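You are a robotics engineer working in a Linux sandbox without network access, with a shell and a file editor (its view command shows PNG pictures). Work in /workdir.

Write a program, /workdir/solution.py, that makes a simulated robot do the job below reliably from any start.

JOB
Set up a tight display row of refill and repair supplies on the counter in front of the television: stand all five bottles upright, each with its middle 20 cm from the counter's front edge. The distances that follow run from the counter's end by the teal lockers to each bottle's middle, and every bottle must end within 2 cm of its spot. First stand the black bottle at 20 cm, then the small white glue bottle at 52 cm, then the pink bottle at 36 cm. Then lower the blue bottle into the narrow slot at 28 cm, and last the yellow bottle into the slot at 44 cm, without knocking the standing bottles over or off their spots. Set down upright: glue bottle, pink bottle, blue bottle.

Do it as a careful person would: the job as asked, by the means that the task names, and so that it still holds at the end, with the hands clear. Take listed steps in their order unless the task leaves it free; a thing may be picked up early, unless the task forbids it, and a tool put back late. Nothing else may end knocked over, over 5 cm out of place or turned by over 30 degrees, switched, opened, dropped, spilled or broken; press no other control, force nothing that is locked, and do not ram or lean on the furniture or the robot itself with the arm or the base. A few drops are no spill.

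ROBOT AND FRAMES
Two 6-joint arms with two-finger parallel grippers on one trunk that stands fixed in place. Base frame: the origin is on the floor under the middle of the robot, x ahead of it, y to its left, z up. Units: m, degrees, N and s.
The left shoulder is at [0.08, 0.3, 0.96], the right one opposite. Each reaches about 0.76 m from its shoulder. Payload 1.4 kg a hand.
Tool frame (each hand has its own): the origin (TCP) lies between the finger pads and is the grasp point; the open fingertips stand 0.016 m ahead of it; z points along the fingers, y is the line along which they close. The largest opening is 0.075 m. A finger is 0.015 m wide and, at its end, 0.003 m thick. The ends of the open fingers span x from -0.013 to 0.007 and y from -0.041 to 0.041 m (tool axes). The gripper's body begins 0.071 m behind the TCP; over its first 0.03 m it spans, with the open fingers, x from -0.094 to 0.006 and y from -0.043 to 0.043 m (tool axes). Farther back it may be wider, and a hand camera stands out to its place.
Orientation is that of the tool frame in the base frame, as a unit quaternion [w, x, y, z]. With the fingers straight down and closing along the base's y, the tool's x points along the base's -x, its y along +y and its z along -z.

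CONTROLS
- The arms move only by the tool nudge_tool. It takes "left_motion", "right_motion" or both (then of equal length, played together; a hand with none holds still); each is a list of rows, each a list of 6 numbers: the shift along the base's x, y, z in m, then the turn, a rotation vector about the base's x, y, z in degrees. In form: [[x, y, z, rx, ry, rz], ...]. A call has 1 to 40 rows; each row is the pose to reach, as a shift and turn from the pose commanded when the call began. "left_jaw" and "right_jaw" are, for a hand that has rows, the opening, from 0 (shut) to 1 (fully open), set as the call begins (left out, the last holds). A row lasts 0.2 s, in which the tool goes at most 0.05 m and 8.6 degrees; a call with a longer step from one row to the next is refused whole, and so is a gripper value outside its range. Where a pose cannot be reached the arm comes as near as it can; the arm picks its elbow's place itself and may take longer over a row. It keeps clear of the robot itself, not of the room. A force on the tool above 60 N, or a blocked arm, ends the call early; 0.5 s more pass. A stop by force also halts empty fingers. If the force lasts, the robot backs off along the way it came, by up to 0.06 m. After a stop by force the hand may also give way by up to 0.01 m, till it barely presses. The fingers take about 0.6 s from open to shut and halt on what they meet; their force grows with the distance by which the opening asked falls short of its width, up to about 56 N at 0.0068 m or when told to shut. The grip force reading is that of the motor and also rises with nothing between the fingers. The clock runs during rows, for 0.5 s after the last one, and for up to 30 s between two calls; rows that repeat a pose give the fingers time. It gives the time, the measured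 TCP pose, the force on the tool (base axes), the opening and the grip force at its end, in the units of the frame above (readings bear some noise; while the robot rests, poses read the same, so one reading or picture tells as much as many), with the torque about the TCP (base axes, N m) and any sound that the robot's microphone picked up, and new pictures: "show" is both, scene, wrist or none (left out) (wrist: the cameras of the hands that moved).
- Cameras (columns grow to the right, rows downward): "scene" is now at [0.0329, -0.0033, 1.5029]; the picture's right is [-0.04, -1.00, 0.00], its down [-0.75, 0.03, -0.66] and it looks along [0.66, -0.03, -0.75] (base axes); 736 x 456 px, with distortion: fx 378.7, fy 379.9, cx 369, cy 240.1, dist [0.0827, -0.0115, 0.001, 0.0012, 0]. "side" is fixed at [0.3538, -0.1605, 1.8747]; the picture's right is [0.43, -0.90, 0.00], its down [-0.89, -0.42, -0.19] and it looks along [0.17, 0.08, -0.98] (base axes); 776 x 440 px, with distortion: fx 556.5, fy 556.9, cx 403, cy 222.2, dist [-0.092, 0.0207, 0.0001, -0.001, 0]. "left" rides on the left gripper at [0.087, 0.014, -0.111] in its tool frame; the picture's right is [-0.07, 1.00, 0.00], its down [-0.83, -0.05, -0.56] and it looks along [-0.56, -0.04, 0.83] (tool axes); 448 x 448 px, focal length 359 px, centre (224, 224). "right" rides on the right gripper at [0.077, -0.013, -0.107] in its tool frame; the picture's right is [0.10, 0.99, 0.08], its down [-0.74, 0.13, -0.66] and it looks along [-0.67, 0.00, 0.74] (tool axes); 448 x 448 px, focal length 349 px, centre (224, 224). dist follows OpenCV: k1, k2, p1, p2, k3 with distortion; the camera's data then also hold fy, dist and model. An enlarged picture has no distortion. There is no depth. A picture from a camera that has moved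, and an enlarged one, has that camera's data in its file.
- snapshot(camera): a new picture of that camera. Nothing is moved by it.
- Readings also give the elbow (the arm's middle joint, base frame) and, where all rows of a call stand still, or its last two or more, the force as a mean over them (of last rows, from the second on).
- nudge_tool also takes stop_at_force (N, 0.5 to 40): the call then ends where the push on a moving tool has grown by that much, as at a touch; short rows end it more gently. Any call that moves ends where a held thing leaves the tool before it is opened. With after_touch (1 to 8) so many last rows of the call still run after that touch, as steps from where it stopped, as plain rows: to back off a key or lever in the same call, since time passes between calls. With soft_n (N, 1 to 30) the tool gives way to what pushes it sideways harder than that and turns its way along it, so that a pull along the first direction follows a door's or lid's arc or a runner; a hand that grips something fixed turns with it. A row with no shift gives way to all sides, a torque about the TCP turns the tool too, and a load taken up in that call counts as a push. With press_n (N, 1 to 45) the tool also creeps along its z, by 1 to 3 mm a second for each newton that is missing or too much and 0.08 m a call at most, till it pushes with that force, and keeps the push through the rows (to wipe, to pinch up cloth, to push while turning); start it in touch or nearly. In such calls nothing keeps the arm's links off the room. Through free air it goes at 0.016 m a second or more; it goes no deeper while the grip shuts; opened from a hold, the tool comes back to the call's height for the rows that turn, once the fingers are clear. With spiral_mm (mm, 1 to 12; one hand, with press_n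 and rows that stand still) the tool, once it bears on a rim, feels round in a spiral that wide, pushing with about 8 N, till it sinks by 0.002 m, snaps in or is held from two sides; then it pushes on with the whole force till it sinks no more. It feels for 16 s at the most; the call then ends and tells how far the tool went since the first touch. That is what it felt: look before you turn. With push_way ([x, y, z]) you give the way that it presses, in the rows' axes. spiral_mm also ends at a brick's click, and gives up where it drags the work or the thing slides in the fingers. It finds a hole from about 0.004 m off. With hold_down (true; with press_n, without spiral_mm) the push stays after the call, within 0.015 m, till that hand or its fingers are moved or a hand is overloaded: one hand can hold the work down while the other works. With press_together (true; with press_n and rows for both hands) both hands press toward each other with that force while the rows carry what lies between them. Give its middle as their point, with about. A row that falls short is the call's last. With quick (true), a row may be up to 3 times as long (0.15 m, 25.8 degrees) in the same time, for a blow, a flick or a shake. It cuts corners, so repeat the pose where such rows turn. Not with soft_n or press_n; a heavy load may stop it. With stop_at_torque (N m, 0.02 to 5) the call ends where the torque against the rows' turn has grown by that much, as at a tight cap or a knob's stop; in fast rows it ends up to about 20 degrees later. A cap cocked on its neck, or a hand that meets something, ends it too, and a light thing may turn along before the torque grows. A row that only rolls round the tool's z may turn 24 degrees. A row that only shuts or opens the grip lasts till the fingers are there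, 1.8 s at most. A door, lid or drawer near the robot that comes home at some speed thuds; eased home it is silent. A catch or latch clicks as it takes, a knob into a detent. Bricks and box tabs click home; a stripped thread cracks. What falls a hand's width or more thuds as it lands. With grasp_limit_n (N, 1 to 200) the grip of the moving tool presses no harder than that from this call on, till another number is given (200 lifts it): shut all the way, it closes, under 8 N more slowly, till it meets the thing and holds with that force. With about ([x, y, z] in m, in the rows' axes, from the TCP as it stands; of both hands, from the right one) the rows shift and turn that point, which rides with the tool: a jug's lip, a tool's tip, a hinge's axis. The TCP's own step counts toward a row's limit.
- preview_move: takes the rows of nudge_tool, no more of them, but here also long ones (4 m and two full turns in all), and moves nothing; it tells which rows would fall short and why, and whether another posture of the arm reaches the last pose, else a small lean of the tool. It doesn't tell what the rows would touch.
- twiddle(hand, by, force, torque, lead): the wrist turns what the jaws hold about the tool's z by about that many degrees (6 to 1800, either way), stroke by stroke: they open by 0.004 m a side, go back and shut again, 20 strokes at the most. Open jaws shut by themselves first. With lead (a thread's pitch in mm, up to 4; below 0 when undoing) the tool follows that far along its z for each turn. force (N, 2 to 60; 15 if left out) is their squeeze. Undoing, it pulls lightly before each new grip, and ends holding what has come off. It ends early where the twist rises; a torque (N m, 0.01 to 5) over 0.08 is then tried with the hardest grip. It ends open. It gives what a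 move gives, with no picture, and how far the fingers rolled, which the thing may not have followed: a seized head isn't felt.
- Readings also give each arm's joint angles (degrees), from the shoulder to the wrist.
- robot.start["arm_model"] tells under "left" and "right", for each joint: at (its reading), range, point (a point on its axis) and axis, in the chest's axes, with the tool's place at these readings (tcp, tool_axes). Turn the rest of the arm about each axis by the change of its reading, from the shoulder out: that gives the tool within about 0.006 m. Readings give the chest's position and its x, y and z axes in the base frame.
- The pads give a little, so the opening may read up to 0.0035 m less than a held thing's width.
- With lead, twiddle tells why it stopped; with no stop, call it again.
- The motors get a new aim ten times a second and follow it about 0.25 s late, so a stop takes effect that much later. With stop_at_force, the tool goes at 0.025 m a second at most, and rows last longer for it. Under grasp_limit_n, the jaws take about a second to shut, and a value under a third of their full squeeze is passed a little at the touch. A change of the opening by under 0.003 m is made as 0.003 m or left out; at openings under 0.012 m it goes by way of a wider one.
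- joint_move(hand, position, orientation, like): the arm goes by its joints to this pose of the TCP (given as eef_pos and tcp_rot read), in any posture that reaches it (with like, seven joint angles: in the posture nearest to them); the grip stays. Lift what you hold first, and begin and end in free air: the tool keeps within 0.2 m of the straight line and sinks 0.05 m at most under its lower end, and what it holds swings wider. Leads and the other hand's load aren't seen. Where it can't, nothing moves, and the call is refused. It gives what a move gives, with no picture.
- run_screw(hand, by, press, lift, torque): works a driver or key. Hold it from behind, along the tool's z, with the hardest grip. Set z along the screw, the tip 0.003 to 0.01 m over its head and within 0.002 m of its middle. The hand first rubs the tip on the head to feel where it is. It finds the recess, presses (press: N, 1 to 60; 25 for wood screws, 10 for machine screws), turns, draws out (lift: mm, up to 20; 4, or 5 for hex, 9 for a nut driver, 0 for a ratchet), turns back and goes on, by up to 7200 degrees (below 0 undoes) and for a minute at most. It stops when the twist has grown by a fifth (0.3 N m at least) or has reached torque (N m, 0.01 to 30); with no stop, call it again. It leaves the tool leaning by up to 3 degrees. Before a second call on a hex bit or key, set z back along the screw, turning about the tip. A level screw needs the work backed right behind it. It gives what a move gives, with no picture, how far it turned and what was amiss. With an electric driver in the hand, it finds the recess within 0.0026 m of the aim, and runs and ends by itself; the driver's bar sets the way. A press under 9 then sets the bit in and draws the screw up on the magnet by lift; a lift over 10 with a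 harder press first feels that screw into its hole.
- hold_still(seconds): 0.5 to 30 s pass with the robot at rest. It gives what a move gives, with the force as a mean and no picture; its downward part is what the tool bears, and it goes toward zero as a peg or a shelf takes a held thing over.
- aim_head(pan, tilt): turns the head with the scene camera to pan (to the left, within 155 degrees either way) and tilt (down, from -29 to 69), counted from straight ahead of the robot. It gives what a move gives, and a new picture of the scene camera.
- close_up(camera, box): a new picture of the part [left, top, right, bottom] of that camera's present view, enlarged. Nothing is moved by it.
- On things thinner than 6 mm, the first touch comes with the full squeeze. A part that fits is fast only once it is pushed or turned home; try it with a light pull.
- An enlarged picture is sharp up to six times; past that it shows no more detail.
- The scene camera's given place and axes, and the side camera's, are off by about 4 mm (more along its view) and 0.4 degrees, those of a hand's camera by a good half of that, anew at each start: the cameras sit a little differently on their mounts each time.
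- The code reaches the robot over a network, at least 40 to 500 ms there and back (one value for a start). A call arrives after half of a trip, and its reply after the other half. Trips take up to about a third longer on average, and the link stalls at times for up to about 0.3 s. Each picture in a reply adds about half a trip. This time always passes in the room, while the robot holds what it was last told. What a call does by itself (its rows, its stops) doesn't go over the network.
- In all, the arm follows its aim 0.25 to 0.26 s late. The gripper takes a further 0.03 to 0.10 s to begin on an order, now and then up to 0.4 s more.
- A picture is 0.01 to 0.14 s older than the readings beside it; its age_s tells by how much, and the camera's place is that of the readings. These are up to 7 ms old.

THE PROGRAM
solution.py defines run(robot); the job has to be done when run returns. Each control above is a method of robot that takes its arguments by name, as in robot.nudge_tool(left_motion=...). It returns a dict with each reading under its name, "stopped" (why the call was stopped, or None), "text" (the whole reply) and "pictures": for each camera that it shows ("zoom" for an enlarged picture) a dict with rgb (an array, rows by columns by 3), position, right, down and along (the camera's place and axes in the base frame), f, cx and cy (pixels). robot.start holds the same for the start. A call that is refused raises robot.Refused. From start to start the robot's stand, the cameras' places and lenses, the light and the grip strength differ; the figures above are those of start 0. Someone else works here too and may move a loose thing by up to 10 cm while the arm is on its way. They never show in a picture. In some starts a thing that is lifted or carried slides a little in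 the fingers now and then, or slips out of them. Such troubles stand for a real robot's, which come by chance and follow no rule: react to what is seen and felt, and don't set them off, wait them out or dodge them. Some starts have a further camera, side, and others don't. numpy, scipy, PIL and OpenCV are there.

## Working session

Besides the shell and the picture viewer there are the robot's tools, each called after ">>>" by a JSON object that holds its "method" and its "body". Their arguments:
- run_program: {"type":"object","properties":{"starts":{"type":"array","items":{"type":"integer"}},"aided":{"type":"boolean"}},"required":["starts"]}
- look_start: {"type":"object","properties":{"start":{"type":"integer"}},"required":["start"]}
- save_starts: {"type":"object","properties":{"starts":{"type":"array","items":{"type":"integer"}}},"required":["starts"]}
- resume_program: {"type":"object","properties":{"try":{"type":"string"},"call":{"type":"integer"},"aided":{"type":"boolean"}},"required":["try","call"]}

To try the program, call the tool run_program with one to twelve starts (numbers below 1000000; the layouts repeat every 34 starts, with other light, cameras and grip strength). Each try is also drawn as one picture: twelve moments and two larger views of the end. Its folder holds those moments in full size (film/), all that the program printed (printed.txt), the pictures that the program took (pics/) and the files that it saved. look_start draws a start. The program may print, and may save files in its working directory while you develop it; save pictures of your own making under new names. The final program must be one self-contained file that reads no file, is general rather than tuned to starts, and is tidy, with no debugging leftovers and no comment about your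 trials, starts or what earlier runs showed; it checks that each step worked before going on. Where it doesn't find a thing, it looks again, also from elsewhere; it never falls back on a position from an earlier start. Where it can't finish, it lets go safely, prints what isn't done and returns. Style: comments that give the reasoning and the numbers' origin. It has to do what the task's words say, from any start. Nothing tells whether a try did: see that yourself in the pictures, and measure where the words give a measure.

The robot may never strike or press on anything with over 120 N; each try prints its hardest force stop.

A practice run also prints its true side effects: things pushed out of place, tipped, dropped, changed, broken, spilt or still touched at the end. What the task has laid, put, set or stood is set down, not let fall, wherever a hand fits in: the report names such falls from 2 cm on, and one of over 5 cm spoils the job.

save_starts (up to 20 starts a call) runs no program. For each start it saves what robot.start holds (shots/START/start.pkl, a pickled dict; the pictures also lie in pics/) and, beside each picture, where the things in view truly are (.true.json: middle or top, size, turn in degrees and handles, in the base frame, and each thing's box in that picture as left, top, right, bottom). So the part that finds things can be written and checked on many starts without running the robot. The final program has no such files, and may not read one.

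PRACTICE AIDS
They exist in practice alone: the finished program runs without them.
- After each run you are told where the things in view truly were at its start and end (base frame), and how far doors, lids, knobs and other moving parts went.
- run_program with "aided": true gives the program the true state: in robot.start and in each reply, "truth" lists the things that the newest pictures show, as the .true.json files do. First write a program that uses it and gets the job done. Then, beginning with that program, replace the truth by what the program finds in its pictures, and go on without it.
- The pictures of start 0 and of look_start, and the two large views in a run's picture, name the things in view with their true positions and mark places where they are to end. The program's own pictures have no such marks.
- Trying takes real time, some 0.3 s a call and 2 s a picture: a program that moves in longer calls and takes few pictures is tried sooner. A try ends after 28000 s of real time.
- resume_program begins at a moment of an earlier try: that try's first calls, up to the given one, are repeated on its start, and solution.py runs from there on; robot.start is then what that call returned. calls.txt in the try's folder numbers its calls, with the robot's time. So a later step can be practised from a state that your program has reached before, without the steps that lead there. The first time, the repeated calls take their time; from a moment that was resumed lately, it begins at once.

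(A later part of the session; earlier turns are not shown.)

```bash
        wrist = position - rotation.apply(self.WRIST_TO_TCP) - self.root
        swing = heading_of(wrist)
        pitch, yaw, roll = (turned(-swing) * rotation * pointing(0, 0).inv()).as_euler("YZX").T
        out = length(wrist[..., :2]) - self.SHOULDER - last * np.cos(pitch)
        up = wrist[..., 2] + last * np.sin(pitch)
        span = np.hypot(out, up)
        elbow = np.arccos(np.clip((span ** 2 - upper ** 2 - fore ** 2) / (2 * upper * fore), -1, 1))
        lift = -np.arctan2(up, out) - np.arctan2(fore * np.sin(elbow), upper + fore * np.cos(elbow))
        return np.stack([np.radians(swing), lift, elbow, pitch - lift - elbow, yaw, roll], -1), upper + fore - span

    def tool(self, joints):
        slopes, swing = np.cumsum(joints[1:4]), Rot.from_rotvec(joints[0] * UP)
        rotation = swing * Rot.from_euler("YZX", [slopes[2], *joints[4:]]) * pointing(0, 0)
        wrist = swing.apply([self.SHOULDER + self.LINKS @ np.cos(slopes), 0, -self.LINKS @ np.sin(slopes)])
        return self.root + wrist + rotation.apply(self.WRIST_TO_TCP), rotation

    def slack(self, position, rotation):
        """Reach to spare at these poses; none where the wrist would near its stops at 88 degrees."""
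        joints, slack = self.joints(position + self.offset, self.twist * rotation)
        return np.where(np.abs(joints[..., 3:]).max(-1) < np.radians(80), slack, -1)

    def levers(self, joints):
        """How far the tool rises for a radian of each joint."""
        heights = [self.tool(joints + change)[0][2] for change in 1e-4 * np.eye(6)]
        return (heights - self.tool(joints)[0][2]) / 1e-4

    def aim_for(self, position, rotation):
        """The command under which the tool comes to rest at this pose."""
        joints, _ = self.joints(position + self.bias[:3], Rot.from_rotvec(self.bias[3:]) * rotation)
        joints += self.FRICTION * self.direction + self.load * self.levers(joints) / self.STIFFNESS
        # The elbow's stop is at 2 degrees. What it can't give, its neighbours make up for.
        lacking = max(0.0, np.radians(4) - joints[2])
        joints[1:4] += lacking * np.array([-0.5, 1, -0.5])
        return self.tool(joints)

    def move(self, *poses, step=0.03):
        """Go straight from pose to pose, step metres a row. Gives the shift and turn still lacking."""
        start, facing = self.reading()
        before, _ = self.joints(start, facing)
        commands = []
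        for position, rotation in poses:
            end, last = position + self.offset, self.twist * rotation
            turn = (last * facing.inv()).as_rotvec(degrees=True)
            count = int(max(length(end - start) / step, length(turn) / min(5, 300 * step))) + 1
            for share in np.arange(1, count + 1) / count:
                pose = start + share * (end - start), Rot.from_rotvec(share * turn, degrees=True) * facing
                joints, _ = self.joints(*pose)
                self.direction = np.clip(self.direction + (joints - before) / np.radians(0.15), -1, 1)
                before = joints
                commands.append(self.aim_for(*pose))
            start, facing = end, last
        self.send(commands)
        position, rotation = self.reading()
        note("move", self.side, self.link.readings["clock"], "at", position * 1e3, "lack", (start - position) * 1e3, (facing * rotation.inv()).as_rotvec(degrees=True), "load", round(self.load, 2), "F", self.link.readings[self.side + "_force"], self.opening())  #DBG
        return np.r_[start - position, (facing * rotation.inv()).as_rotvec()]

    def send(self, commands):
        """Play commanded poses, filled in so that no row is over its limits, 40 rows a call."""
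        rows, (start, facing) = [], self.command
        for position, rotation in commands:
            turn = (rotation * facing.inv()).as_rotvec()
            count = int(max(length(position - start) / 0.045, length(turn) / np.radians(8))) + 1
            rows += [(start + share * (position - start), Rot.from_rotvec(share * turn) * facing)
                     for share in np.arange(1, count + 1) / count]
            start, facing = position, rotation
        for batch in (rows[k:k + 40] for k in range(0, len(rows), 40)):
            start, facing = self.command
            motion = [np.r_[p - start, (r * facing.inv()).as_rotvec(degrees=True)].tolist() for p, r in batch]
            reply = self.link("nudge_tool", **{self.side + "_motion": motion})
            self.command = batch[-1]
            if reply["stopped"] or "out of reach" in reply["text"]:
                note("STOP", reply["stopped"], [l for l in reply["text"].split("\n") if "reach" in l])  #DBG
                self.command = self.reading()  # a call that ends early leaves its aim there
                raise Setback(f"the {self.side} arm stopped: {reply['stopped'] or 'out of reach'}")

    def travel(self, *poses, step=0.03):
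        """Move the empty hand through free air, where any lag is the arm's own."""
        lacking = self.move(*poses, step=step)
        self.bias = np.clip(self.bias + 0.5 * lacking, *np.outer([-1, 1], [0.015] * 3 + [0.06] * 3))
        return length(lacking[:3])

    def carry(self, *poses, step):
        """Move with a bottle, and weigh it by how far the hand sags. Gives the shift lacking."""
        lacking = self.move(*poses, step=step)[:3]
        levers = self.levers(self.joints(*self.reading())[0])
        self.load = np.clip(self.load + 0.8 * lacking[2] / (levers ** 2 / self.STIFFNESS).sum(), 0, 6)
        return lacking

    def set_jaws(self, opening):
        reply = self.link("nudge_tool", grasp_limit_n=GRIP_FORCE, **{
            self.side + "_motion": [[0.0] * 6] * 2, self.side + "_jaw": min(1.0, float(opening) / FULL_OPENING)})
        note("jaws", opening, self.opening(), reply["stopped"])  #DBG
        if reply["stopped"]:
            self.command = self.reading()

    def park(self, *by_way_of):
        """Rest beside the trunk, short of the counter and out of the head camera's view of it."""
        self.travel(*by_way_of, (np.array([0.30, 0.58 * self.outward, 1.12]), pointing(35 * self.outward, 30)))

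    def shape(self, opening):
        """Balls (centres in tool axes, radii) on those sides of the hand that can meet things."""
        # A finger is 3 mm thick at its tip and, by its pictures, 0.41 mm more for each mm back.
        balls = [(0.005, side * (opening / 2 + 0.003 + 0.41 * (0.016 - z)), z, 0)
                 for side in (-1, 1) for z in np.linspace(0.016, -0.054, 6)]
        balls += [(0.006, y, z, 0) for y in around(0.043, 0.0215) for z in (-0.075, -0.1, -0.125, -0.15)]
        # The camera, a 24 mm cube behind its lens, hangs below the hand on a stalk.
        x, y, z = self.camera + (0.008, 0, -0.011)
        balls += [(x, y, z, 0.018), (0.65 * x, y, z, 0.014), (0.35 * x, y, z, 0.014)]
        return np.array(balls)[:, :3], np.array(balls)[:, 3]


# ---------------------------------------------------------------- planning

# goal is (from the end, from the front); take and put are the hand's headings. The bottle first
# goes ahead by lead (back, if below nought), and comes to its goal straight over the last entry.
Plan = namedtuple("Plan", "cost bottle goal arm pitch take put lead entry")

FAR, NEAR = 0.12, 0.05  # how far short of a bottle the hand stops to look
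LOOK_PITCH = 28  # at this pitch or more, the hand's camera has the bottle's foot in view


def grip_point(bottle, foot, heading):
    """The bottle's axis is 2 mm ahead of the TCP: still on the pads, where the fingers are thinner."""
    return foot + UP * bottle.grip_level - 0.002 * level(heading)


def route(plan, scene):
    """Feet and headings at the corners of a bottle's way."""
    start, end = plan.bottle.foot + UP * CARRY_HEIGHT, scene.point(*plan.goal) + UP * CARRY_HEIGHT
    feet = [start, start + plan.lead * level(plan.take), end - plan.entry * level(plan.put), end]
    return np.array(feet), np.array([plan.take, plan.take, plan.put, plan.put])


def clearance(scene, bottle, arm, opening, positions, rotations):
    """For each pose, the room between the hand and the counter or any other bottle."""
    centres, radii = arm.shape(opening)
    points = positions[:, None] + centres @ rotations.inv().as_matrix()
    others = [b.distance(points) for b in scene.bottles if b is not bottle and b.foot is not None]
    return (np.min([points[..., 2] - scene.top, *others], axis=0) - radii).min(1)


def narrow_opening(bottle):
    return min(FULL_OPENING, 2 * bottle.radius + 0.009)


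def tightness(room):
    """The cost of a narrow pass: nothing from 2 cm on, rising ever faster below that."""
    return np.where(room > -0.004, 4 * (np.maximum(0, 0.02 - room) / 0.02) ** 2, np.inf)


def approaches(scene, bottle, foot, arm, pitch, headings, shortfall):
    """The best few (cost, heading) at which the hand comes to a bottle standing at this foot."""
    grips, rotations = grip_point(bottle, foot, headings), pointing(headings, pitch)
    slack = arm.slack(grips + UP * CARRY_HEIGHT, rotations)
    if slack.max() < -shortfall:
        return []
    room = np.min([clearance(scene, bottle, arm, narrow_opening(bottle), grips - back * level(headings), rotations)
                   for back in np.linspace(0, FAR, 9)], axis=0)
    # The readings are truest with a straight wrist, and the row is roomiest from straight in front.
    easiest = (heading_of(foot - arm.root) + heading_of(scene.inward)) / 2
    costs = (tightness(room) + 0.001 * (headings - easiest) ** 2
             + 50 * np.maximum(0, 0.02 - slack) + 500 * np.maximum(0, 0.003 - slack))
    return sorted((c, h) for c, h, s in zip(costs, headings, slack) if s >= -shortfall and c < np.inf)[:4]


def plan_move(scene, arms, bottle, goal, take=None):
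    """The cheapest way to bring the bottle to the goal with one hand, or None."""
    best = None
    headings = heading_of(scene.inward) + around(48, 3)
    others = [b for b in scene.bottles if b is not bottle and b.foot is not None]
    legs = np.linspace(0, 3, 31)
    # Flatter reaches farther; steeper lifts the hand's camera off the counter.
    for arm, pitch in product(arms, range(16, 47, 3)):
        takes = approaches(scene, bottle, bottle.foot, arm, pitch, headings if take is None else np.array([take]), 0.004)
        puts = takes and approaches(scene, bottle, scene.point(*goal), arm, pitch, headings, 0.014)
        for (cost1, heading1), (cost2, heading2) in product(takes, puts):
            for lead, entry in ((0, 0.085), (0, 0), (0.05, 0), (0.05, 0.085), (-0.085, 0.085), (-0.085, 0)):
                plan = Plan(0, bottle, goal, arm, pitch, heading1, heading2, lead, entry)
                feet, turns = route(plan, scene)
                cost = cost1 + cost2 + 0.02 * pitch + 5 * length(np.diff(feet, axis=0)).sum()
                if best and cost >= best.cost or not all(0.02 < scene.measure(f)[1] < 0.28 for f in feet[1:3] if length(f - feet[0]) > 0):
                    continue
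                feet = np.stack([np.interp(legs, range(4), column) for column in feet.T], 1)
                turns = np.interp(legs, range(4), turns)
                grips, rotations = grip_point(bottle, feet, turns), pointing(turns, pitch)
                room = min([clearance(scene, bottle, arm, 2 * bottle.radius, grips, rotations).min()]
                           + [b.distance(feet).min() - bottle.radius for b in others])
                cost += tightness(room)
                if cost < (best.cost if best else np.inf) and arm.slack(grips, rotations).min() >= -0.014:
                    best = plan._replace(cost=cost)
    return best


def plan_detour(scene, arms, bottle, goal, movable):
    """A move to a waiting place after which the bottle can be brought to its goal, or None.

    That clears a bottle out of the way, or hands this one over to the other arm.
    """
    places = grid(np.arange(0.08, 0.7, 0.04), [0.06, 0.11])
    moves = [(length(scene.point(*place) - b.foot), b, place) for b in movable for place in places]
    for _, mover, place in sorted(moves, key=lambda move: move[0]):
        foot, waiting = mover.foot, scene.point(*place)
        if any(length(b.foot - waiting) < 0.09 for b in scene.bottles if b is not mover and b.foot is not None):
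            continue
        mover.foot = waiting
        then = plan_move(scene, arms, bottle, goal)
        mover.foot = foot
        first = then and plan_move(scene, arms, mover, place)
        if first:
            return first
    return None


# ---------------------------------------------------------------- the job

class Transfer:
    """One bottle taken, carried and set down."""

    def __init__(self, scene, plan):
        self.scene, self.plan, self.arm, self.bottle = scene, plan, plan.arm, plan.bottle
        self.grip = None  # the opening while the bottle is held
        self.standing = None  # the hand's height while the held bottle stands

    def run(self):
        note("PLAN", self.bottle.name, self.arm.side, self.plan._replace(bottle=0, arm=0))  #DBG
        try:
            self.approach()
            self.take()
            self.bring()
        finally:
            self.leave()

    def pose(self, foot, heading):
        return grip_point(self.bottle, foot, heading), pointing(heading, self.plan.pitch)

    def looking_pose(self, short):
        position, _ = self.pose(self.bottle.foot - short * level(self.plan.take), self.plan.take)
        return position, pointing(self.plan.take, max(self.plan.pitch, LOOK_PITCH))

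    def widest_opening(self, position, rotation):
        """The opening that leaves the fingers no less room outside than inside."""
        way = position - np.outer(np.linspace(0, FAR, 9), level(heading_of(rotation.apply(UP))))
        narrow = narrow_opening(self.bottle)
        room = clearance(self.scene, self.bottle, self.arm, narrow, way + UP * 0.0, rotation).min()
        return np.clip(narrow + room - 0.0045, narrow, FULL_OPENING)

    def sight(self, spread):
        """Find the bottle from the hand, and so learn where the hand truly is."""
        arm, bottle = self.arm, self.bottle
        view = arm.look()
        sighting = bottle.sight(view, spread)
        if sighting is None:
            raise Setback(f"the {bottle.name} bottle is not in front of the {arm.side} hand")
        middle, lean = sighting
        # The line from head to hand, as the joints give it and as the two views do, is a ruler.
        position, rotation = arm.reading()
        read = position + rotation.apply(arm.camera) - self.scene.wide.eye
        ray = bottle.middle - self.scene.wide.eye
        height = bottle.height
        self.scene.rescale(arm.side, read @ ray / ((ray - arm.twist.apply(middle - view.eye)) @ ray), 0.013)
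        middle = view.eye + (middle - view.eye) * bottle.height / height
        # The lean is good to a degree or two only, so it is taken in part.
        lean = Rot.from_rotvec(0.6 * lean.as_rotvec())
        position, _ = arm.pose()
        arm.offset = arm.offset + position + lean.inv().apply(middle - position) - bottle.middle
        arm.twist = arm.twist * lean
        note("offset", arm.offset * 1e3, arm.twist.as_rotvec(degrees=True))  #DBG

    def approach(self):
        arm, plan = self.arm, self.plan
        position, rotation = self.looking_pose(FAR)
        tag(self.bottle.name + " far")  #DBG
        # 15 cm up, the hand's camera passes over the bottles.
        arm.travel((position + 0.15 * UP - 0.02 * level(plan.take), rotation), (position + 0.01 * UP, rotation))
        self.scene.check_unmoved()
        self.sight(0.036 if arm.side in self.scene.rulers else 0.072)
        self.plan = plan_move(self.scene, [arm], self.bottle, plan.goal, plan.take)
        if self.plan is None:
            self.plan = plan
            raise Setback(f"the {arm.side} arm turns out not to reach")
        note("REPLAN", self.plan._replace(bottle=0, arm=0))  #DBG
        tag(self.bottle.name + " pre")  #DBG
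        arm.set_jaws(self.widest_opening(*self.pose(self.bottle.foot, plan.take)))
        arm.travel(self.looking_pose(NEAR), step=0.015)
        self.sight(0.012)

    def take(self):
        arm, bottle = self.arm, self.bottle
        tag(bottle.name + " at")  #DBG
        if arm.travel(self.pose(bottle.foot, self.plan.take), step=0.008) > 0.004:
            arm.travel(self.pose(bottle.foot, self.plan.take), step=0.004)
        arm.set_jaws(0)
        # The pads give a good millimetre under this grip.
        size = (arm.opening() + 0.0014) / (2 * bottle.radius)
        if abs(size - 1) > 0.1:
            raise Setback(f"the fingers did not close on the {bottle.name} bottle's body")
        self.grip, self.standing = arm.opening(), arm.reading()[0][2]
        foot = bottle.foot
        self.scene.rescale(bottle.name, size, 0.015)
        arm.offset = arm.offset + foot - bottle.foot
        arm.load = 1.5 if bottle.is_ink else 0.5  # half-full; the sag corrects it
        tag(bottle.name + " lift")  #DBG
        for _ in range(3):
            if self.carry((bottle.foot + UP * CARRY_HEIGHT, self.plan.take), step=0.008)[2] < 0.006:
                return
        raise Setback(f"the {bottle.name} bottle does not come up")

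    def holds(self):
        return self.grip is not None and self.arm.opening() > self.grip - 0.008

    def carry(self, *places, step):
        lacking = self.arm.carry(*(self.pose(*place) for place in places), step=step)
        peek(self.arm)  #DBG
        if not self.holds():
            raise Setback(f"the {self.bottle.name} bottle slipped out of the fingers")
        return lacking

    def bring(self):
        arm, plan = self.arm, self.plan
        _, *way, (end, heading) = zip(*route(plan, self.scene))
        neighbours = [b for b in self.scene.bottles if b is not self.bottle and b.seen and length(b.foot - end) < 0.11]
        if neighbours and plan.entry:
            # Before a slot, the neighbours tell how far the hand is off to the side.
            tag(self.bottle.name + " via")  #DBG
            self.carry(*way, (end - 0.065 * level(heading), heading), step=0.012)
            way, view, side = [], arm.look(), level(heading + 90)
            sightings = [(b, b.sight(view, 0.016)) for b in neighbours]
            shifts = [(sighting[0] - b.middle) @ side for b, sighting in sightings if sighting]
            if shifts:
                arm.offset = arm.offset + 0.8 * np.mean(shifts) * side
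        tag(self.bottle.name + " over")  #DBG
        lacking = self.carry(*way, (end, heading), step=0.01)
        arm.bias[:2] += np.clip(0.7 * lacking[:2], -0.005, 0.005)
        tag(self.bottle.name + " down")  #DBG
        self.set_down(*self.pose(end, heading))

    def set_down(self, position, rotation):
        """Lower the bottle till the counter bears it and holds the hand above its aim."""
        arm = self.arm
        position = np.r_[position[:2], self.standing - arm.offset[2]]
        self.grip = None
        arm.move((position, rotation), step=0.005)
        arm.load = 0.0
        for _ in range(3):
            position = position - 0.006 * UP
            above = -arm.move((position, rotation), step=0.003)[2]
            if above > 0.003:
                break
        if above > 0.013:
            # The bottle has slid down in the fingers; ease off, or the wrist gives and tilts it.
            arm.move((position + (above - 0.005) * UP, rotation), step=0.003)
        peek(arm)  #DBG

    def leave(self):
        """Set down what is still held, let go, back out straight and park."""
        arm = self.arm
        tag(self.bottle.name + " leave")  #DBG
        if self.holds():
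            self.set_down(*arm.pose())
        arm.load = 0.0
        position, rotation = arm.pose()
        arm.set_jaws(max(arm.opening(), self.widest_opening(position, rotation)))
        back = -level(heading_of(rotation.apply(UP)))
        arm.travel((position + 0.06 * back + 0.008 * UP, rotation), step=0.012)
        arm.park((position + 0.11 * back + 0.02 * UP, rotation), (position + 0.13 * back + 0.17 * UP, rotation))


def goal_for(scene, bottle):
    """The bottle's spot, moved by up to 5 mm toward the middle between those that already stand."""
    spot = SPOTS[bottle.name]
    earlier = scene.bottles[:scene.bottles.index(bottle)]
    misses = [scene.miss(b)[0] for b in earlier if b.seen and abs(SPOTS[b.name] - spot) < 0.1]
    return np.array([spot + np.clip(sum(misses) / 2, -0.005, 0.005), ROW])


def stands(scene, bottle, margin):
    return bottle.seen and length(scene.miss(bottle)) < margin


def next_bottle(scene):
    """The first bottle in the order that is not on its spot.

    The measure itself may be 5 mm off. So a bottle that was just set down is put right
    from half the tolerance on, while there is room, and later from three quarters on.
    """
    for k, bottle in enumerate(scene.bottles):
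        fresh = bottle.placings < 2 and not any(b.placings for b in scene.bottles[k + 1:])
        if not stands(scene, bottle, TOLERANCE * (0.5 if fresh else 0.75 if bottle.placings < 4 else 1)):
            return bottle
    return None


def set_up_row(scene, arms):
    for arm in arms:
        # First up and back from the start pose, in which the fingers hang by the counter's edge.
        arm.park((np.array([0.30, 0.32 * arm.outward, 1.02]), pointing(0, 70)))
    if not scene.find_counter():
        raise Setback("the counter's corner and the bottles were not found")
    scene.survey()
    for _ in range(4 * len(SPOTS)):
        bottle = next_bottle(scene)
        if bottle is None:
            return
        if not bottle.seen:
            raise Setback(f"the {bottle.name} bottle is not seen standing on the counter")
        goal = goal_for(scene, bottle)
        loose = [b for b in scene.bottles[scene.bottles.index(bottle):] if b.seen]
        plan = plan_move(scene, arms, bottle, goal) or plan_detour(scene, arms, bottle, goal, loose)
        if plan is None:
            raise Setback(f"there is no safe way to bring the {bottle.name} bottle to its spot")
        try:
            Transfer(scene, plan).run()
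            bottle.placings += plan.goal is goal
        except Setback as setback:
            note("SETBACK", setback)  #DBG
            print(f"Looking again: {setback}.")
        tag("survey")  #DBG
        scene.survey()


def run(robot):
    link = Link(robot)
    scene = Scene(link)
    try:
        set_up_row(scene, [Arm(link, "left"), Arm(link, "right")])
    except Setback as setback:
        print(f"Stopped: {setback}.")
    undone = [b.name for b in scene.bottles if not stands(scene, b, TOLERANCE)]
    print(f"Not standing on its spot: {', '.join(undone)}." if undone else "All five bottles stand on their spots.")
E
cat > wrap.py <<'E'


# ---- development wrapper
import pickle, time as _time
np.set_printoptions(precision=1, suppress=True, linewidth=200, legacy="1.25")
_OUT = open("out.txt", "w"); _LOG = []; _TAG = ["start"]; _run = run; _AID = [False]
def note(*a): print(_TAG[0], "|", *a, file=_OUT, flush=True)
def tag(t): _TAG[0] = t
def peek(arm):
    if _AID[0] and PEEK: arm.link("snapshot", camera=arm.side)
class _Spy:
    def __init__(s, robot): s._r = robot; s.start = robot.start; s.Refused = robot.Refused; s.prev = {}; s._n("start", robot.start); _AID[0] = "truth" in robot.start
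    def _n(s, name, r):
        _LOG.append((_TAG[0], name, {**r, "pictures": {k: {a: b for a, b in v.items() if a != "rgb"} for k, v in r["pictures"].items()}}))
        for t in r.get("truth", []):
            if "bottle" in t["name"]:
                c = t["centre"] + [t["tilt"]]
                if s.prev.get(t["name"]) != c: note("    truth", t["name"], c)
                s.prev[t["name"]] = c
    def __getattr__(s, name):
        def f(**k):
            r = getattr(s._r, name)(**k); s._n(name, r); return r
        return f
def run(robot):
    try: _run(_Spy(robot))
    finally: note("cpu", _time.process_time()); pickle.dump(_LOG, open("log.pkl", "wb"))
E
cat > build.sh <<'E'
#!/bin/bash
cd /workdir/dev
if [ "$1" = final ]; then grep -v '#DBG' main.py > ../solution.py; else cat main.py wrap.py > ../solution.py; echo "PEEK=${1:-0}" >> ../solution.py; [ -n "$2" ] && cat $2 >> ../solution.py; fi
python -m py_compile ../solution.py; rm -rf ../__pycache__
E
chmod +x build.sh; ./build.sh 1
cat > plantest.py <<'E'
import sys,time,types
from common import *
import main
from main import *
main.note=lambda *a:None
st=pickle.load(open('../shots/0/start.pkl','rb'))
def world(s):
    T=truth(s)
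    for x in starts():
        if x%34==s%34 and x!=s: T={**truth(x),**T}
    f=frame(T)
    if f is None or any(N not in T for N in NAMES.values()): return None
    link=Link(types.SimpleNamespace(start=st)); sc=Scene(link); c,u,v,z=f
    sc.corner=np.r_[c,z]; sc.along=np.r_[u,0]; sc.inward=np.r_[v,0]; sc.top=z
    for b in sc.bottles: t=T[NAMES[b.name]]; b.foot=np.r_[t['centre'][:2],z]; b.height=t['size'][2]; b.seen=True
    return sc,[Arm(link,'left'),Arm(link,'right')]
if __name__=='__main__':
  for s in range(34):
    w=world(s)
    if not w: print(s,'-'); continue
    sc,arms=w; o=f'{s:2}'; t0=time.time()
    for b in sc.bottles:
        goal=goal_for(sc,b); p=plan_move(sc,arms,b,goal)
        if not p:
            d=plan_detour(sc,arms,b,goal,sc.bottles[sc.bottles.index(b):])
            o+=' DETOUR '+(f'{d.bottle.name} {d.goal}' if d else 'none')
            if d: d.bottle.foot=sc.point(*d.goal); p=plan_move(sc,arms,b,goal)
        if p:
            h=heading_of(sc.inward); sl=p.arm.slack(grip_point(b,sc.point(*goal),p.put)+UP*CARRY_HEIGHT,pointing(p.put,p.pitch))
            o+=f' |{p.arm.side[0]} c{p.cost:4.1f} p{p.pitch} {p.take-h:3.0f} {p.put-h:3.0f} {p.lead*100:.0f},{p.entry*100:.0f} s{sl*1e3:3.0f}'
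        b.foot=sc.point(*goal)
    print(o,f'{time.time()-t0:.1f}s')
E
python plantest.py
```

```text
 0 |r c 1.4 p22   9 -12 0,0 s107 |l c 3.1 p34 -12   0 0,0 s  3 |r c 1.1 p22  12  12 0,0 s 78 |r c 2.7 p22   0   0 0,8 s 97 |l c 2.5 p25  -6 -18 0,8 s  7 1.3s
 1 |r c 1.4 p22   6 -12 0,0 s 65 |l c 2.2 p37 -15  18 0,8 s 36 |r c 1.2 p22  12   9 0,0 s 35 |r c 2.8 p22   0   0 0,8 s 56 |l c 1.7 p25  -9 -15 0,8 s 74 1.3s
 2 |l c 2.5 p25 -15 -18 0,0 s 22 |l c 1.7 p34  -3  18 0,0 s 63 |l c 1.1 p22  -9  -6 0,0 s 85 |l c 4.4 p22 -18   0 0,8 s 52 |l c 2.6 p22   6 -15 0,8 s 97 1.5s
 3 |r c 1.5 p19   6 -15 0,0 s137 |r c 2.2 p31  21  18 0,0 s  3 |r c 1.0 p19  15  12 0,0 s112 |r c 3.9 p19   0   0 0,8 s131 |l c 2.2 p22  -6 -18 0,8 s 38 1.6s
 4 |r c 1.8 p31   6 -15 0,0 s 26 |l c 3.9 p31 -12  15 5,0 s  6 |r c 1.0 p19  12  12 0,0 s 41 |r c 3.9 p19   0   0 0,8 s 61 |l c 2.1 p22  -6 -18 0,8 s 28 1.2s
 5 |r c 1.6 p22   9 -15 0,0 s 77 |l c 1.8 p37 -12  12 0,0 s 53 |r c 1.2 p22  18  12 0,0 s 44 |r c 2.8 p22   3   0 0,8 s 68 |l c 1.7 p25  -6 -15 0,8 s 82 1.5s
 6 |r c 1.5 p22   9 -12 0,0 s 47 |l c 1.6 p37  -9   3 0,0 s 34 |l c 1.2 p25 -18 -18 0,0 s 21 |r c 2.9 p22   3   0 0,8 s 35 |l c 1.9 p25  -3 -18 0,8 s 54 1.2s
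 7 |r c 9.0 p16   9  -9 5,0 s  0 |l c 2.2 p34  -9  15 0,0 s 13 |l c 1.2 p22 -15 -15 0,0 s 20 |l c12.9 p16 -30 -12 0,8 s -0 |l c 2.3 p22  -3 -15 0,8 s 45 1.0s
 8 |r c 1.6 p22  12 -12 0,0 s 74 |l c 1.7 p37  -9   6 0,0 s 29 |r c 1.2 p22  18  15 0,0 s 33 |r c 2.8 p22   6   0 0,8 s 57 |l c 1.8 p25   0 -15 0,8 s 53 1.4s
9 -
10 |r c 1.6 p22   9 -12 0,0 s 53 |l c 1.7 p34  -9   9 0,0 s 33 |r c 1.3 p22  15  18 0,0 s 19 |r c 2.8 p22   3   0 0,8 s 39 |l c 1.8 p25  -3 -15 0,8 s 48 1.3s
11 |l c 1.7 p22 -15 -21 0,0 s 18 |l c 1.6 p34  -3  12 0,0 s 54 |l c 1.2 p25  -9  -6 0,0 s 60 |l c 3.2 p25 -21   0 0,8 s 27 |l c 2.0 p25   3 -15 0,8 s 74 1.4s
12 |r c 1.7 p22  18  -6 0,0 s 20 |l c 1.7 p37   0  12 0,0 s 28 |l c 1.1 p25  -9  -6 0,0 s 51 |l c 2.8 p25 -18   0 0,8 s 21 |l c 1.9 p25   6 -15 0,8 s 61 1.3s
13 |r c 1.4 p22   6  -9 0,0 s 94 |l c 1.7 p34 -15   3 0,0 s 49 |r c 1.1 p22  12   9 0,0 s 65 |r c 3.2 p22  -3   0 0,8 s 84 |l c 1.9 p25  -9 -18 0,8 s 53 1.4s
14 |l c 1.3 p25 -12 -15 0,0 s 37 |l c 1.4 p37   0   6 0,0 s 58 |l c 1.2 p25  -6  -6 0,0 s 84 |l c 2.7 p25 -18   0 0,8 s 57 |l c 2.0 p25   9 -15 0,8 s 89 1.3s
15 |r c 2.4 p19  15 -12 0,0 s 19 |l c 1.8 p37  -6  15 0,0 s 42 |l c 1.2 p25 -12  -9 0,0 s 52 |l c 3.5 p22 -21   0 0,8 s 16 |l c 1.8 p25   0 -15 0,8 s 76 1.2s
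16 |r c 1.4 p22   3 -15 0,0 s 50 |l c 4.1 p34 -18   0 0,0 s  3 |r c 1.1 p22   9   6 0,0 s 37 |r c 2.6 p22  -6   0 0,8 s 51 |l c 2.6 p25 -12 -18 0,8 s  3 1.1s
17 |r c 1.7 p25   6 -15 0,0 s 36 |l c 1.7 p37 -12   6 0,0 s 24 |r c 1.3 p22  12   9 0,0 s 21 |r c 2.4 p25   0   0 0,8 s 31 |l c 1.7 p28  -6 -15 0,8 s 33 1.2s
18 |r c 1.5 p19   9 -15 0,0 s 65 |l c 2.1 p34  -9  18 0,8 s 21 |r c 1.1 p19  15  12 0,0 s 34 |r c 4.3 p19   3   0 0,8 s 56 |l c 2.4 p22  -6 -15 0,8 s 57 1.4s
19 |r c 2.0 p25   9 -18 0,0 s 20 |l c 1.6 p37 -12   3 0,0 s 26 |l c 1.6 p25 -18 -21 0,0 s 13 |r c 2.5 p22   3   0 0,8 s 27 |l c 1.8 p25  -3 -15 0,8 s 45 1.1s
20 |l c 2.1 p22 -12 -21 0,0 s  5 |l c 1.7 p34   0  18 0,8 s 22 |l c 1.1 p22  -6  -6 0,0 s 50 |l c 3.7 p22 -18   0 0,8 s 23 |l c 2.2 p22   6 -15 0,8 s 57 1.2s
21 |l c 2.2 p22  -9 -18 0,0 s 24 |l c 1.9 p31   3   6 0,0 s 21 |l c 1.2 p22  -3  -3 0,0 s 51 |l c 4.4 p22 -12   0 0,8 s 39 |l c 2.8 p22  12 -15 0,8 s 42 1.1s
22 |r c 2.1 p25  15 -18 0,0 s 35 |l c 1.7 p37  -9   6 0,0 s 22 |l c 1.3 p25 -12 -12 0,0 s 21 |r c 2.5 p22   6   0 0,8 s 38 |l c 1.8 p25   0 -15 0,8 s 47 1.3s
23 |r c 2.1 p34   9 -18 0,0 s 31 |l c 1.8 p34 -12   9 0,0 s 27 |r c 1.2 p22  15  12 0,0 s 51 |r c 2.7 p22   0   0 0,8 s 71 |l c 1.8 p25  -6 -15 0,8 s 40 1.3s
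24 |r c 2.0 p22  12 -15 0,0 s 27 |l c 1.6 p37  -6   9 0,0 s 48 |l c 1.1 p25 -15 -12 0,0 s 49 |r c 3.1 p22   6   0 0,8 s 15 |l c 1.8 p25   0 -15 0,8 s 75 1.3s
25 -
26 |r c 1.4 p22   9  -9 0,0 s 84 |l c 4.1 p31 -12   9 0,8 s 11 |r c 1.1 p22  15  12 0,0 s 47 |r c 3.0 p22   0   0 0,8 s 68 |l c 2.1 p25  -6 -18 0,8 s 15 1.2s
27 |r c 2.2 p31  12 -15 0,0 s 22 |l c 2.2 p34  -6  18 0,8 s 14 |r c 1.1 p19  18  15 0,0 s 25 |r c 4.3 p19   6   0 0,8 s 49 |l c 2.4 p22   0 -15 0,8 s 50 1.4s
28 |r c 1.4 p22   6 -15 0,0 s 94 |l c 1.8 p34 -15   3 0,0 s 20 |r c 1.1 p22  12   9 0,0 s 70 |r c 2.7 p22   0   0 0,8 s 90 |l c 1.8 p25  -9 -15 0,8 s 24 1.3s
29 |r c 2.1 p22  12 -21 0,0 s 22 |l c 1.9 p37  -9  12 0,0 s 45 |l c 1.2 p25 -15 -12 0,0 s 45 |r c 2.6 p22   6   0 0,8 s 23 |l c 1.7 p25  -3 -15 0,8 s 75 1.3s
30 -
31 -
32 |r c 1.4 p22   6  -9 0,0 s 35 |l c 1.6 p37 -12   3 0,0 s 33 |l c 1.3 p25 -18 -24 0,0 s 19 |r c 2.5 p22   0   0 0,8 s 21 |l c 1.8 p25  -6 -15 0,8 s 51 1.1s
33 |r c 1.4 p22   9 -12 0,0 s 82 |l c 2.4 p34 -12   3 0,0 s  7 |r c 1.2 p22  15  12 0,0 s 50 |r c 2.9 p22   0   0 0,8 s 71 |l c 2.1 p25  -6 -18 0,8 s 14 1.2s
```

>>> {"method": "run_program", "body": {"starts": [16,7,21,43], "aided": true}}

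```text
start 16: the program ran to its end; ended at 226 s after 130 calls; force stops 0; side effects: none; picture: runs/009_start16/film.png
truly, at the start (base frame, m): black ink bottle middle [0.577, -0.205, 0.946], turned 81.0 degrees; demo counter top top [0.713, 0.716, 0.888], turned -84.0 degrees; screen glue bottle middle [0.558, 0.019, 0.934], turned 104.0 degrees; magenta ink bottle middle [0.57, -0.092, 0.946], turned 100.0 degrees; cyan ink bottle middle [0.612, -0.333, 0.946], turned 83.0 degrees; yellow ink bottle middle [0.572, 0.155, 0.946], turned 91.0 degrees; AA battery pack middle [0.604, 0.377, 0.898], turned -37.0 degrees; phone case pack middle [0.577, 0.655, 0.897], turned -59.0 degrees; demo counter speaker left door middle [0.502, 0.216, 0.476], turned to 0.0 degrees (shut 0.0, open 110.0); media box power switch middle [0.806, 0.453, 0.935], turned to 0.0 degrees (shut 0.0, open 50.0); demo counter speaker right door middle [0.547, -0.23, 0.476], turned to 0.0 degrees (shut 0.0, open 110.0)
truly, at the end (base frame, m): black ink bottle middle [0.72, -0.236, 0.946], turned 64.0 degrees; demo counter top top [0.713, 0.716, 0.888], turned -84.0 degrees; screen glue bottle middle [0.688, 0.088, 0.934], turned 128.0 degrees; magenta ink bottle middle [0.702, -0.08, 0.946], turned 97.0 degrees; cyan ink bottle middle [0.715, -0.159, 0.946], turned 89.0 degrees; yellow ink bottle middle [0.694, 0.007, 0.946], turned 87.0 degrees; phone case pack middle [0.577, 0.655, 0.897], turned -59.0 degrees; AA battery pack middle [0.604, 0.377, 0.898], turned -37.0 degrees
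truly, parts that move: demo counter speaker left door turns from 0 (shut) to 110 (open) degrees: 0 at the start, 0 to 0 on the way, 0 at the end; media box power switch turns from 0 (shut) to 50 (open) degrees: 0 at the start, 0 to 0 on the way, 0 at the end; demo counter speaker right door turns from 0 (shut) to 110 (open) degrees: 0 at the start, 0 to 0 on the way, 0 at the end; television power switch turns from 0 (shut) to 50 (open) degrees: -0 at the start, -0 to -0 on the way, -0 at the end; media box next channel key slides from 0 (shut) to 2 (open) mm: -0 at the start, -0 to -0 on the way, -0 at the end
All five bottles stand on their spots.

start 7: the program ran to its end; ended at 197 s after 116 calls; force stops 0; side effects: none; picture: runs/009_start7/film.png
truly, at the start (base frame, m): black ink bottle middle [0.588, -0.036, 0.937], turned 84.0 degrees; demo counter top top [0.751, 0.892, 0.873], turned -85.0 degrees; screen glue bottle middle [0.588, 0.198, 0.923], turned 96.0 degrees; magenta ink bottle middle [0.578, 0.083, 0.937], turned 108.0 degrees; cyan ink bottle middle [0.618, -0.146, 0.937], turned 104.0 degrees; yellow ink bottle middle [0.59, 0.316, 0.937], turned 96.0 degrees; AA battery pack middle [0.651, 0.527, 0.883], turned -109.0 degrees
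truly, at the end (base frame, m): black ink bottle middle [0.74, -0.057, 0.937], turned 66.0 degrees; demo counter top top [0.751, 0.892, 0.873], turned -85.0 degrees; screen glue bottle middle [0.72, 0.261, 0.923], turned 126.0 degrees; magenta ink bottle middle [0.728, 0.097, 0.937], turned 112.0 degrees; cyan ink bottle middle [0.736, 0.01, 0.937], turned 114.0 degrees; yellow ink bottle middle [0.723, 0.175, 0.937], turned 78.0 degrees; AA battery pack middle [0.651, 0.527, 0.883], turned -109.0 degrees
truly, parts that move: television power switch turns from 0 (shut) to 50 (open) degrees: -0 at the start, -0 to -0 on the way, -0 at the end; media box power switch turns from 0 (shut) to 50 (open) degrees: 0 at the start, 0 to 0 on the way, 0 at the end; media box next channel key slides from 0 (shut) to 2 (open) mm: -0 at the start, -0 to -0 on the way, -0 at the end
All five bottles stand on their spots.

start 21: the program ran to its end; ended at 199 s after 127 calls; force stops 0; side effects: none; picture: runs/009_start21/film.png
truly, at the start (base frame, m): black ink bottle middle [0.548, 0.069, 0.947], turned 102.0 degrees; demo counter top top [0.899, 0.951, 0.882], turned -97.0 degrees; screen glue bottle middle [0.581, 0.308, 0.933], turned 95.0 degrees; magenta ink bottle middle [0.567, 0.192, 0.947], turned 93.0 degrees; cyan ink bottle middle [0.575, -0.044, 0.947], turned 102.0 degrees; yellow ink bottle middle [0.62, 0.44, 0.947], turned 88.0 degrees; AA battery pack middle [0.695, 0.624, 0.892], turned -53.0 degrees; speaker box middle [0.653, 0.217, 0.525], turned -96.0 degrees
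truly, at the end (base frame, m): black ink bottle middle [0.697, 0.019, 0.947], turned 97.0 degrees; demo counter top top [0.899, 0.951, 0.882], turned -97.0 degrees; screen glue bottle middle [0.738, 0.333, 0.933], turned 97.0 degrees; magenta ink bottle middle [0.715, 0.18, 0.947], turned 93.0 degrees; cyan ink bottle middle [0.703, 0.099, 0.947], turned 115.0 degrees; yellow ink bottle middle [0.724, 0.254, 0.947], turned 63.0 degrees
truly, parts that move: television power switch turns from 0 (shut) to 50 (open) degrees: -0 at the start, -0 to -0 on the way, -0 at the end; media box power switch turns from 0 (shut) to 50 (open) degrees: 0 at the start, 0 to 0 on the way, 0 at the end; media box next channel key slides from 0 (shut) to 2 (open) mm: -0 at the start, -0 to -0 on the way, -0 at the end
All five bottles stand on their spots.

start 43: the program ran to its end; ended at 181 s after 108 calls; force stops 0; side effects: none; picture: runs/009_start43/film.png
truly, at the start (base frame, m): black ink bottle middle [0.513, -0.154, 0.932], turned 111.0 degrees; screen glue bottle middle [0.497, 0.091, 0.92], turned 85.0 degrees; magenta ink bottle middle [0.503, -0.026, 0.932], turned 87.0 degrees; cyan ink bottle middle [0.541, -0.284, 0.932], turned 97.0 degrees; yellow ink bottle middle [0.505, 0.207, 0.932], turned 102.0 degrees; AA battery pack middle [0.57, 0.456, 0.884], turned -77.0 degrees; media box power switch middle [0.773, 0.499, 0.922], turned to 0.0 degrees (shut 0.0, open 50.0); demo counter speaker left door middle [0.46, 0.273, 0.462], turned to 0.0 degrees (shut 0.0, open 110.0)
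truly, at the end (base frame, m): black ink bottle middle [0.661, -0.183, 0.932], turned 93.0 degrees; demo counter top top [0.69, 0.764, 0.874], turned -86.0 degrees; screen glue bottle middle [0.637, 0.136, 0.92], turned 109.0 degrees; magenta ink bottle middle [0.649, -0.024, 0.932], turned 86.0 degrees; cyan ink bottle middle [0.653, -0.105, 0.932], turned 98.0 degrees; yellow ink bottle middle [0.647, 0.06, 0.932], turned 93.0 degrees; AA battery pack middle [0.57, 0.456, 0.884], turned -77.0 degrees; phone case pack middle [0.549, 0.785, 0.883], turned 110.0 degrees
truly, parts that move: media box power switch turns from 0 (shut) to 50 (open) degrees: 0 at the start, 0 to 0 on the way, 0 at the end; demo counter speaker left door turns from 0 (shut) to 110 (open) degrees: 0 at the start, 0 to 0 on the way, 0 at the end; television power switch turns from 0 (shut) to 50 (open) degrees: -0 at the start, -0 to -0 on the way, -0 at the end; media box next channel key slides from 0 (shut) to 2 (open) mm: -0 at the start, -0 to -0 on the way, -0 at the end
All five bottles stand on their spots.
```

```bash
cd /workdir; ls runs/009_start16 runs/009_start16/film; ls runs/009_start16/pics | head -5; tail -3 runs/009_start16/calls.txt; grep -v -e locate -e 'move ' runs/009_start16/out.txt | cut -c1-170 | sed 's/bottle=0, //; s/ ink bottle//' | head -90
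```

```text
runs/009_start16:
calls.txt
film
film.png
log.pkl
out.txt
pics
printed.txt
solution.py

runs/009_start16/film:
00_0s.png
01_19s.png
02_34s.png
03_55s.png
04_67s.png
05_92s.png
06_106s.png
07_131s.png
08_151s.png
09_178s.png
10_199s.png
11_226s.png
000_left.json
000_left.png
000_right.json
000_right.png
000_scene.json
128 219.0 s nudge_tool
129 225.6 s nudge_tool
130 225.8 s close_up
start |     truth black [0.577, -0.205, 0.946, 0]
start |     truth screen glue bottle [0.558, 0.019, 0.934, 0]
start |     truth magenta [0.57, -0.092, 0.946, 0]
start |     truth cyan [0.612, -0.333, 0.946, 0]
start |     truth yellow [0.572, 0.155, 0.946, 0]
start | wide [0.85, 0.83, 0.96, 0.75, 0.9]
start | end 0.9 -0.366 5.0 0.6092272
start | end 0.84 -0.0015 -0.1 0.5820136
start | corner 0.62 0.4 0.038 0.03600000000000002
start | front 0.85 0.25 0.4000000000000057
start | PLAN black right Plan(cost=1.4882842533271543, goal=array([0.2, 0.2]), arm=0, pitch=25, take=7.9, put=-10.1, lead=0, entry=0)
black far | sight black 0.74 0.81 [-4.3  8.8  1.7] [-1.8 -0.   0.1]
black far | scale right 0.9908 0.9908
black far | offset [-1.4  6.7 -3.1] [-1.1 -0.   0.1]
black far | REPLAN Plan(cost=1.4455613787900354, goal=array([0.2, 0.2]), arm=0, pitch=25, take=7.9, put=-10.1, lead=0, entry=0)
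black pre | jaws 0.075 0.075 None
black pre | sight black 0.79 0.87 [-1.8  1.2  1.5] [-1.3  0.3 -0.5]
black pre | scale right 0.9865 0.9865
black pre | offset [-1.6  7.3 -3.8] [-1.8  0.2 -0.3]
black at | jaws 0 0.0512 None
black at | scale black 0.959 0.9747
black lift |     truth black [0.575, -0.204, 0.963, 1]
black over |     truth black [0.717, -0.234, 0.962, 2]
black down |     truth black [0.72, -0.236, 0.948, 3]
black down |     truth black [0.718, -0.237, 0.947, 2]
black leave |     truth black [0.72, -0.236, 0.946, 0]
black leave | jaws 0.075 0.075 None
survey | PLAN glue left Plan(cost=3.937418351779315, goal=array([0.5, 0.2]), arm=0, pitch=31, take=-13.1, put=7.9, lead=0, entry=0)
glue far | sight glue 0.73 0.73 [-15.7  -4.2  31.3] [-1.  -1.5 -0. ]
glue far | scale left 0.9243 0.9564
glue far | offset [-9.7 -2.9 18.1] [-0.6 -0.9 -0. ]
glue far | REPLAN Plan(cost=4.131859322320281, goal=array([0.5, 0.2]), arm=0, pitch=31, take=-13.1, put=13.9, lead=0, entry=0)
glue pre | jaws 0.04560925666569653 0.046 None
glue pre | sight glue 0.84 0.83 [ 5.6 -1.5 -1.7] [-1.3 -2.2  0. ]
glue pre | scale left 0.9334 0.9597
glue pre | offset [-5.4 -4.6 17. ] [-1.4 -2.2 -0. ]
glue at |     truth screen glue bottle [0.558, 0.02, 0.934, 0]
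glue at | jaws 0 0.0292 None
glue at | scale glue 0.9785 0.9637
glue lift |     truth screen glue bottle [0.558, 0.021, 0.954, 1]
glue over |     truth screen glue bottle [0.671, 0.088, 0.955, 1]
glue down |     truth screen glue bottle [0.676, 0.088, 0.934, 0]
glue down |     truth screen glue bottle [0.677, 0.088, 0.934, 0]
glue leave | jaws 0.04945074527597162 0.0492 None
survey | PLAN glue left Plan(cost=3.852341556845208, goal=array([0.5, 0.2]), arm=0, pitch=31, take=13.9, put=10.9, lead=0, entry=0)
glue far | sight glue 0.94 0.98 [-2.1  1.3 -0.6] [-1.1 -1.6  0.3]
glue far | scale left 0.9307 0.9629
glue far | offset [-9.5 -3.6 16.9] [-2.  -3.1  0.2]
glue far | REPLAN Plan(cost=3.2301611740964193, goal=array([0.5, 0.2]), arm=0, pitch=31, take=13.9, put=10.9, lead=0, entry=0)
glue pre | jaws 0.046195155712775486 0.046 None
glue pre | sight glue 0.98 1.0 [ 2.2  1.6 -0.7] [ 0.3 -1.7  0.1]
glue pre | scale left 0.9397 0.9655
glue pre | offset [-8.6 -2.1 16.7] [-1.9 -4.2  0.2]
glue at |     truth screen glue bottle [0.676, 0.09, 0.934, 0]
glue at | jaws 0 0.0292 None
glue at | scale glue 0.9785 0.9655
glue lift |     truth screen glue bottle [0.675, 0.091, 0.954, 0]
glue over |     truth screen glue bottle [0.685, 0.089, 0.962, 1]
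glue down |     truth screen glue bottle [0.687, 0.089, 0.934, 1]
glue down |     truth screen glue bottle [0.687, 0.088, 0.934, 1]
glue leave |     truth screen glue bottle [0.688, 0.088, 0.934, 0]
glue leave | jaws 0.04651023501359452 0.0462 None
survey | PLAN pink right Plan(cost=1.1702927315366902, goal=array([0.4, 0.2]), arm=0, pitch=25, take=13.9, put=13.9, lead=0, entry=0)
pink far | sight pink 1.0 0.89 [-4.3 -3.3 -1.8] [ 0.1 -2.5 -0.6]
pink far | scale right 0.9825 0.9644
pink far | offset [  0.1   1.9 -16.6] [-1.8 -1.3 -0.6]
pink far | REPLAN Plan(cost=1.1677536922774618, goal=array([0.4, 0.2]), arm=0, pitch=25, take=13.9, put=10.9, lead=0, entry=0)
pink pre | jaws 0.075 0.075 None
pink pre | sight pink 1.0 0.89 [ 3.  -0.9  0.9] [ 0.5 -1.5 -0.2]
pink pre | scale right 0.983 0.9645
pink pre | offset [  2.8   1.1 -16.5] [-1.5 -2.2 -0.7]
pink at | jaws 0 0.0528 None
pink at | scale pink 0.9882 0.9687
pink lift |     truth magenta [0.568, -0.095, 0.965, 1]
pink over |     truth magenta [0.7, -0.079, 0.97, 0]
pink down |     truth magenta [0.701, -0.081, 0.946, 0]
pink down |     truth magenta [0.702, -0.08, 0.946, 0]
pink leave | jaws 0.075 0.0748 None
survey | PLAN blue right Plan(cost=3.3289307227111666, goal=array([0.3, 0.2]), arm=0, pitch=25, take=1.9000000000000004, put=4.9, lead=0, entry=0.085)
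blue far | sight blue 0.98 0.89 [-0.2  3.4 -5.2] [-1.  -0.1  0.5]
blue far | scale right 0.9819 0.9684
blue far | offset [  0.3   4.5 -19.3] [-2.1 -2.3 -0.4]
blue far | REPLAN Plan(cost=3.3467875104929288, goal=array([0.3, 0.2]), arm=0, pitch=25, take=1.9000000000000004, put=7.9, lead=0, entry=0.085)
blue pre | jaws 0.075 0.0748 None
blue pre | sight blue 0.98 0.9 [ 2.8 -1.6  3.2] [-0.1  0.5 -0.3]
blue pre | scale right 0.9817 0.9684
blue pre | offset [  3.2   3.  -15.9] [-2.1 -2.  -0.6]
blue at | jaws 0 0.0526 None
blue at | scale blue 0.9845 0.9708
blue lift |     truth cyan [0.608, -0.332, 0.956, 2]
```

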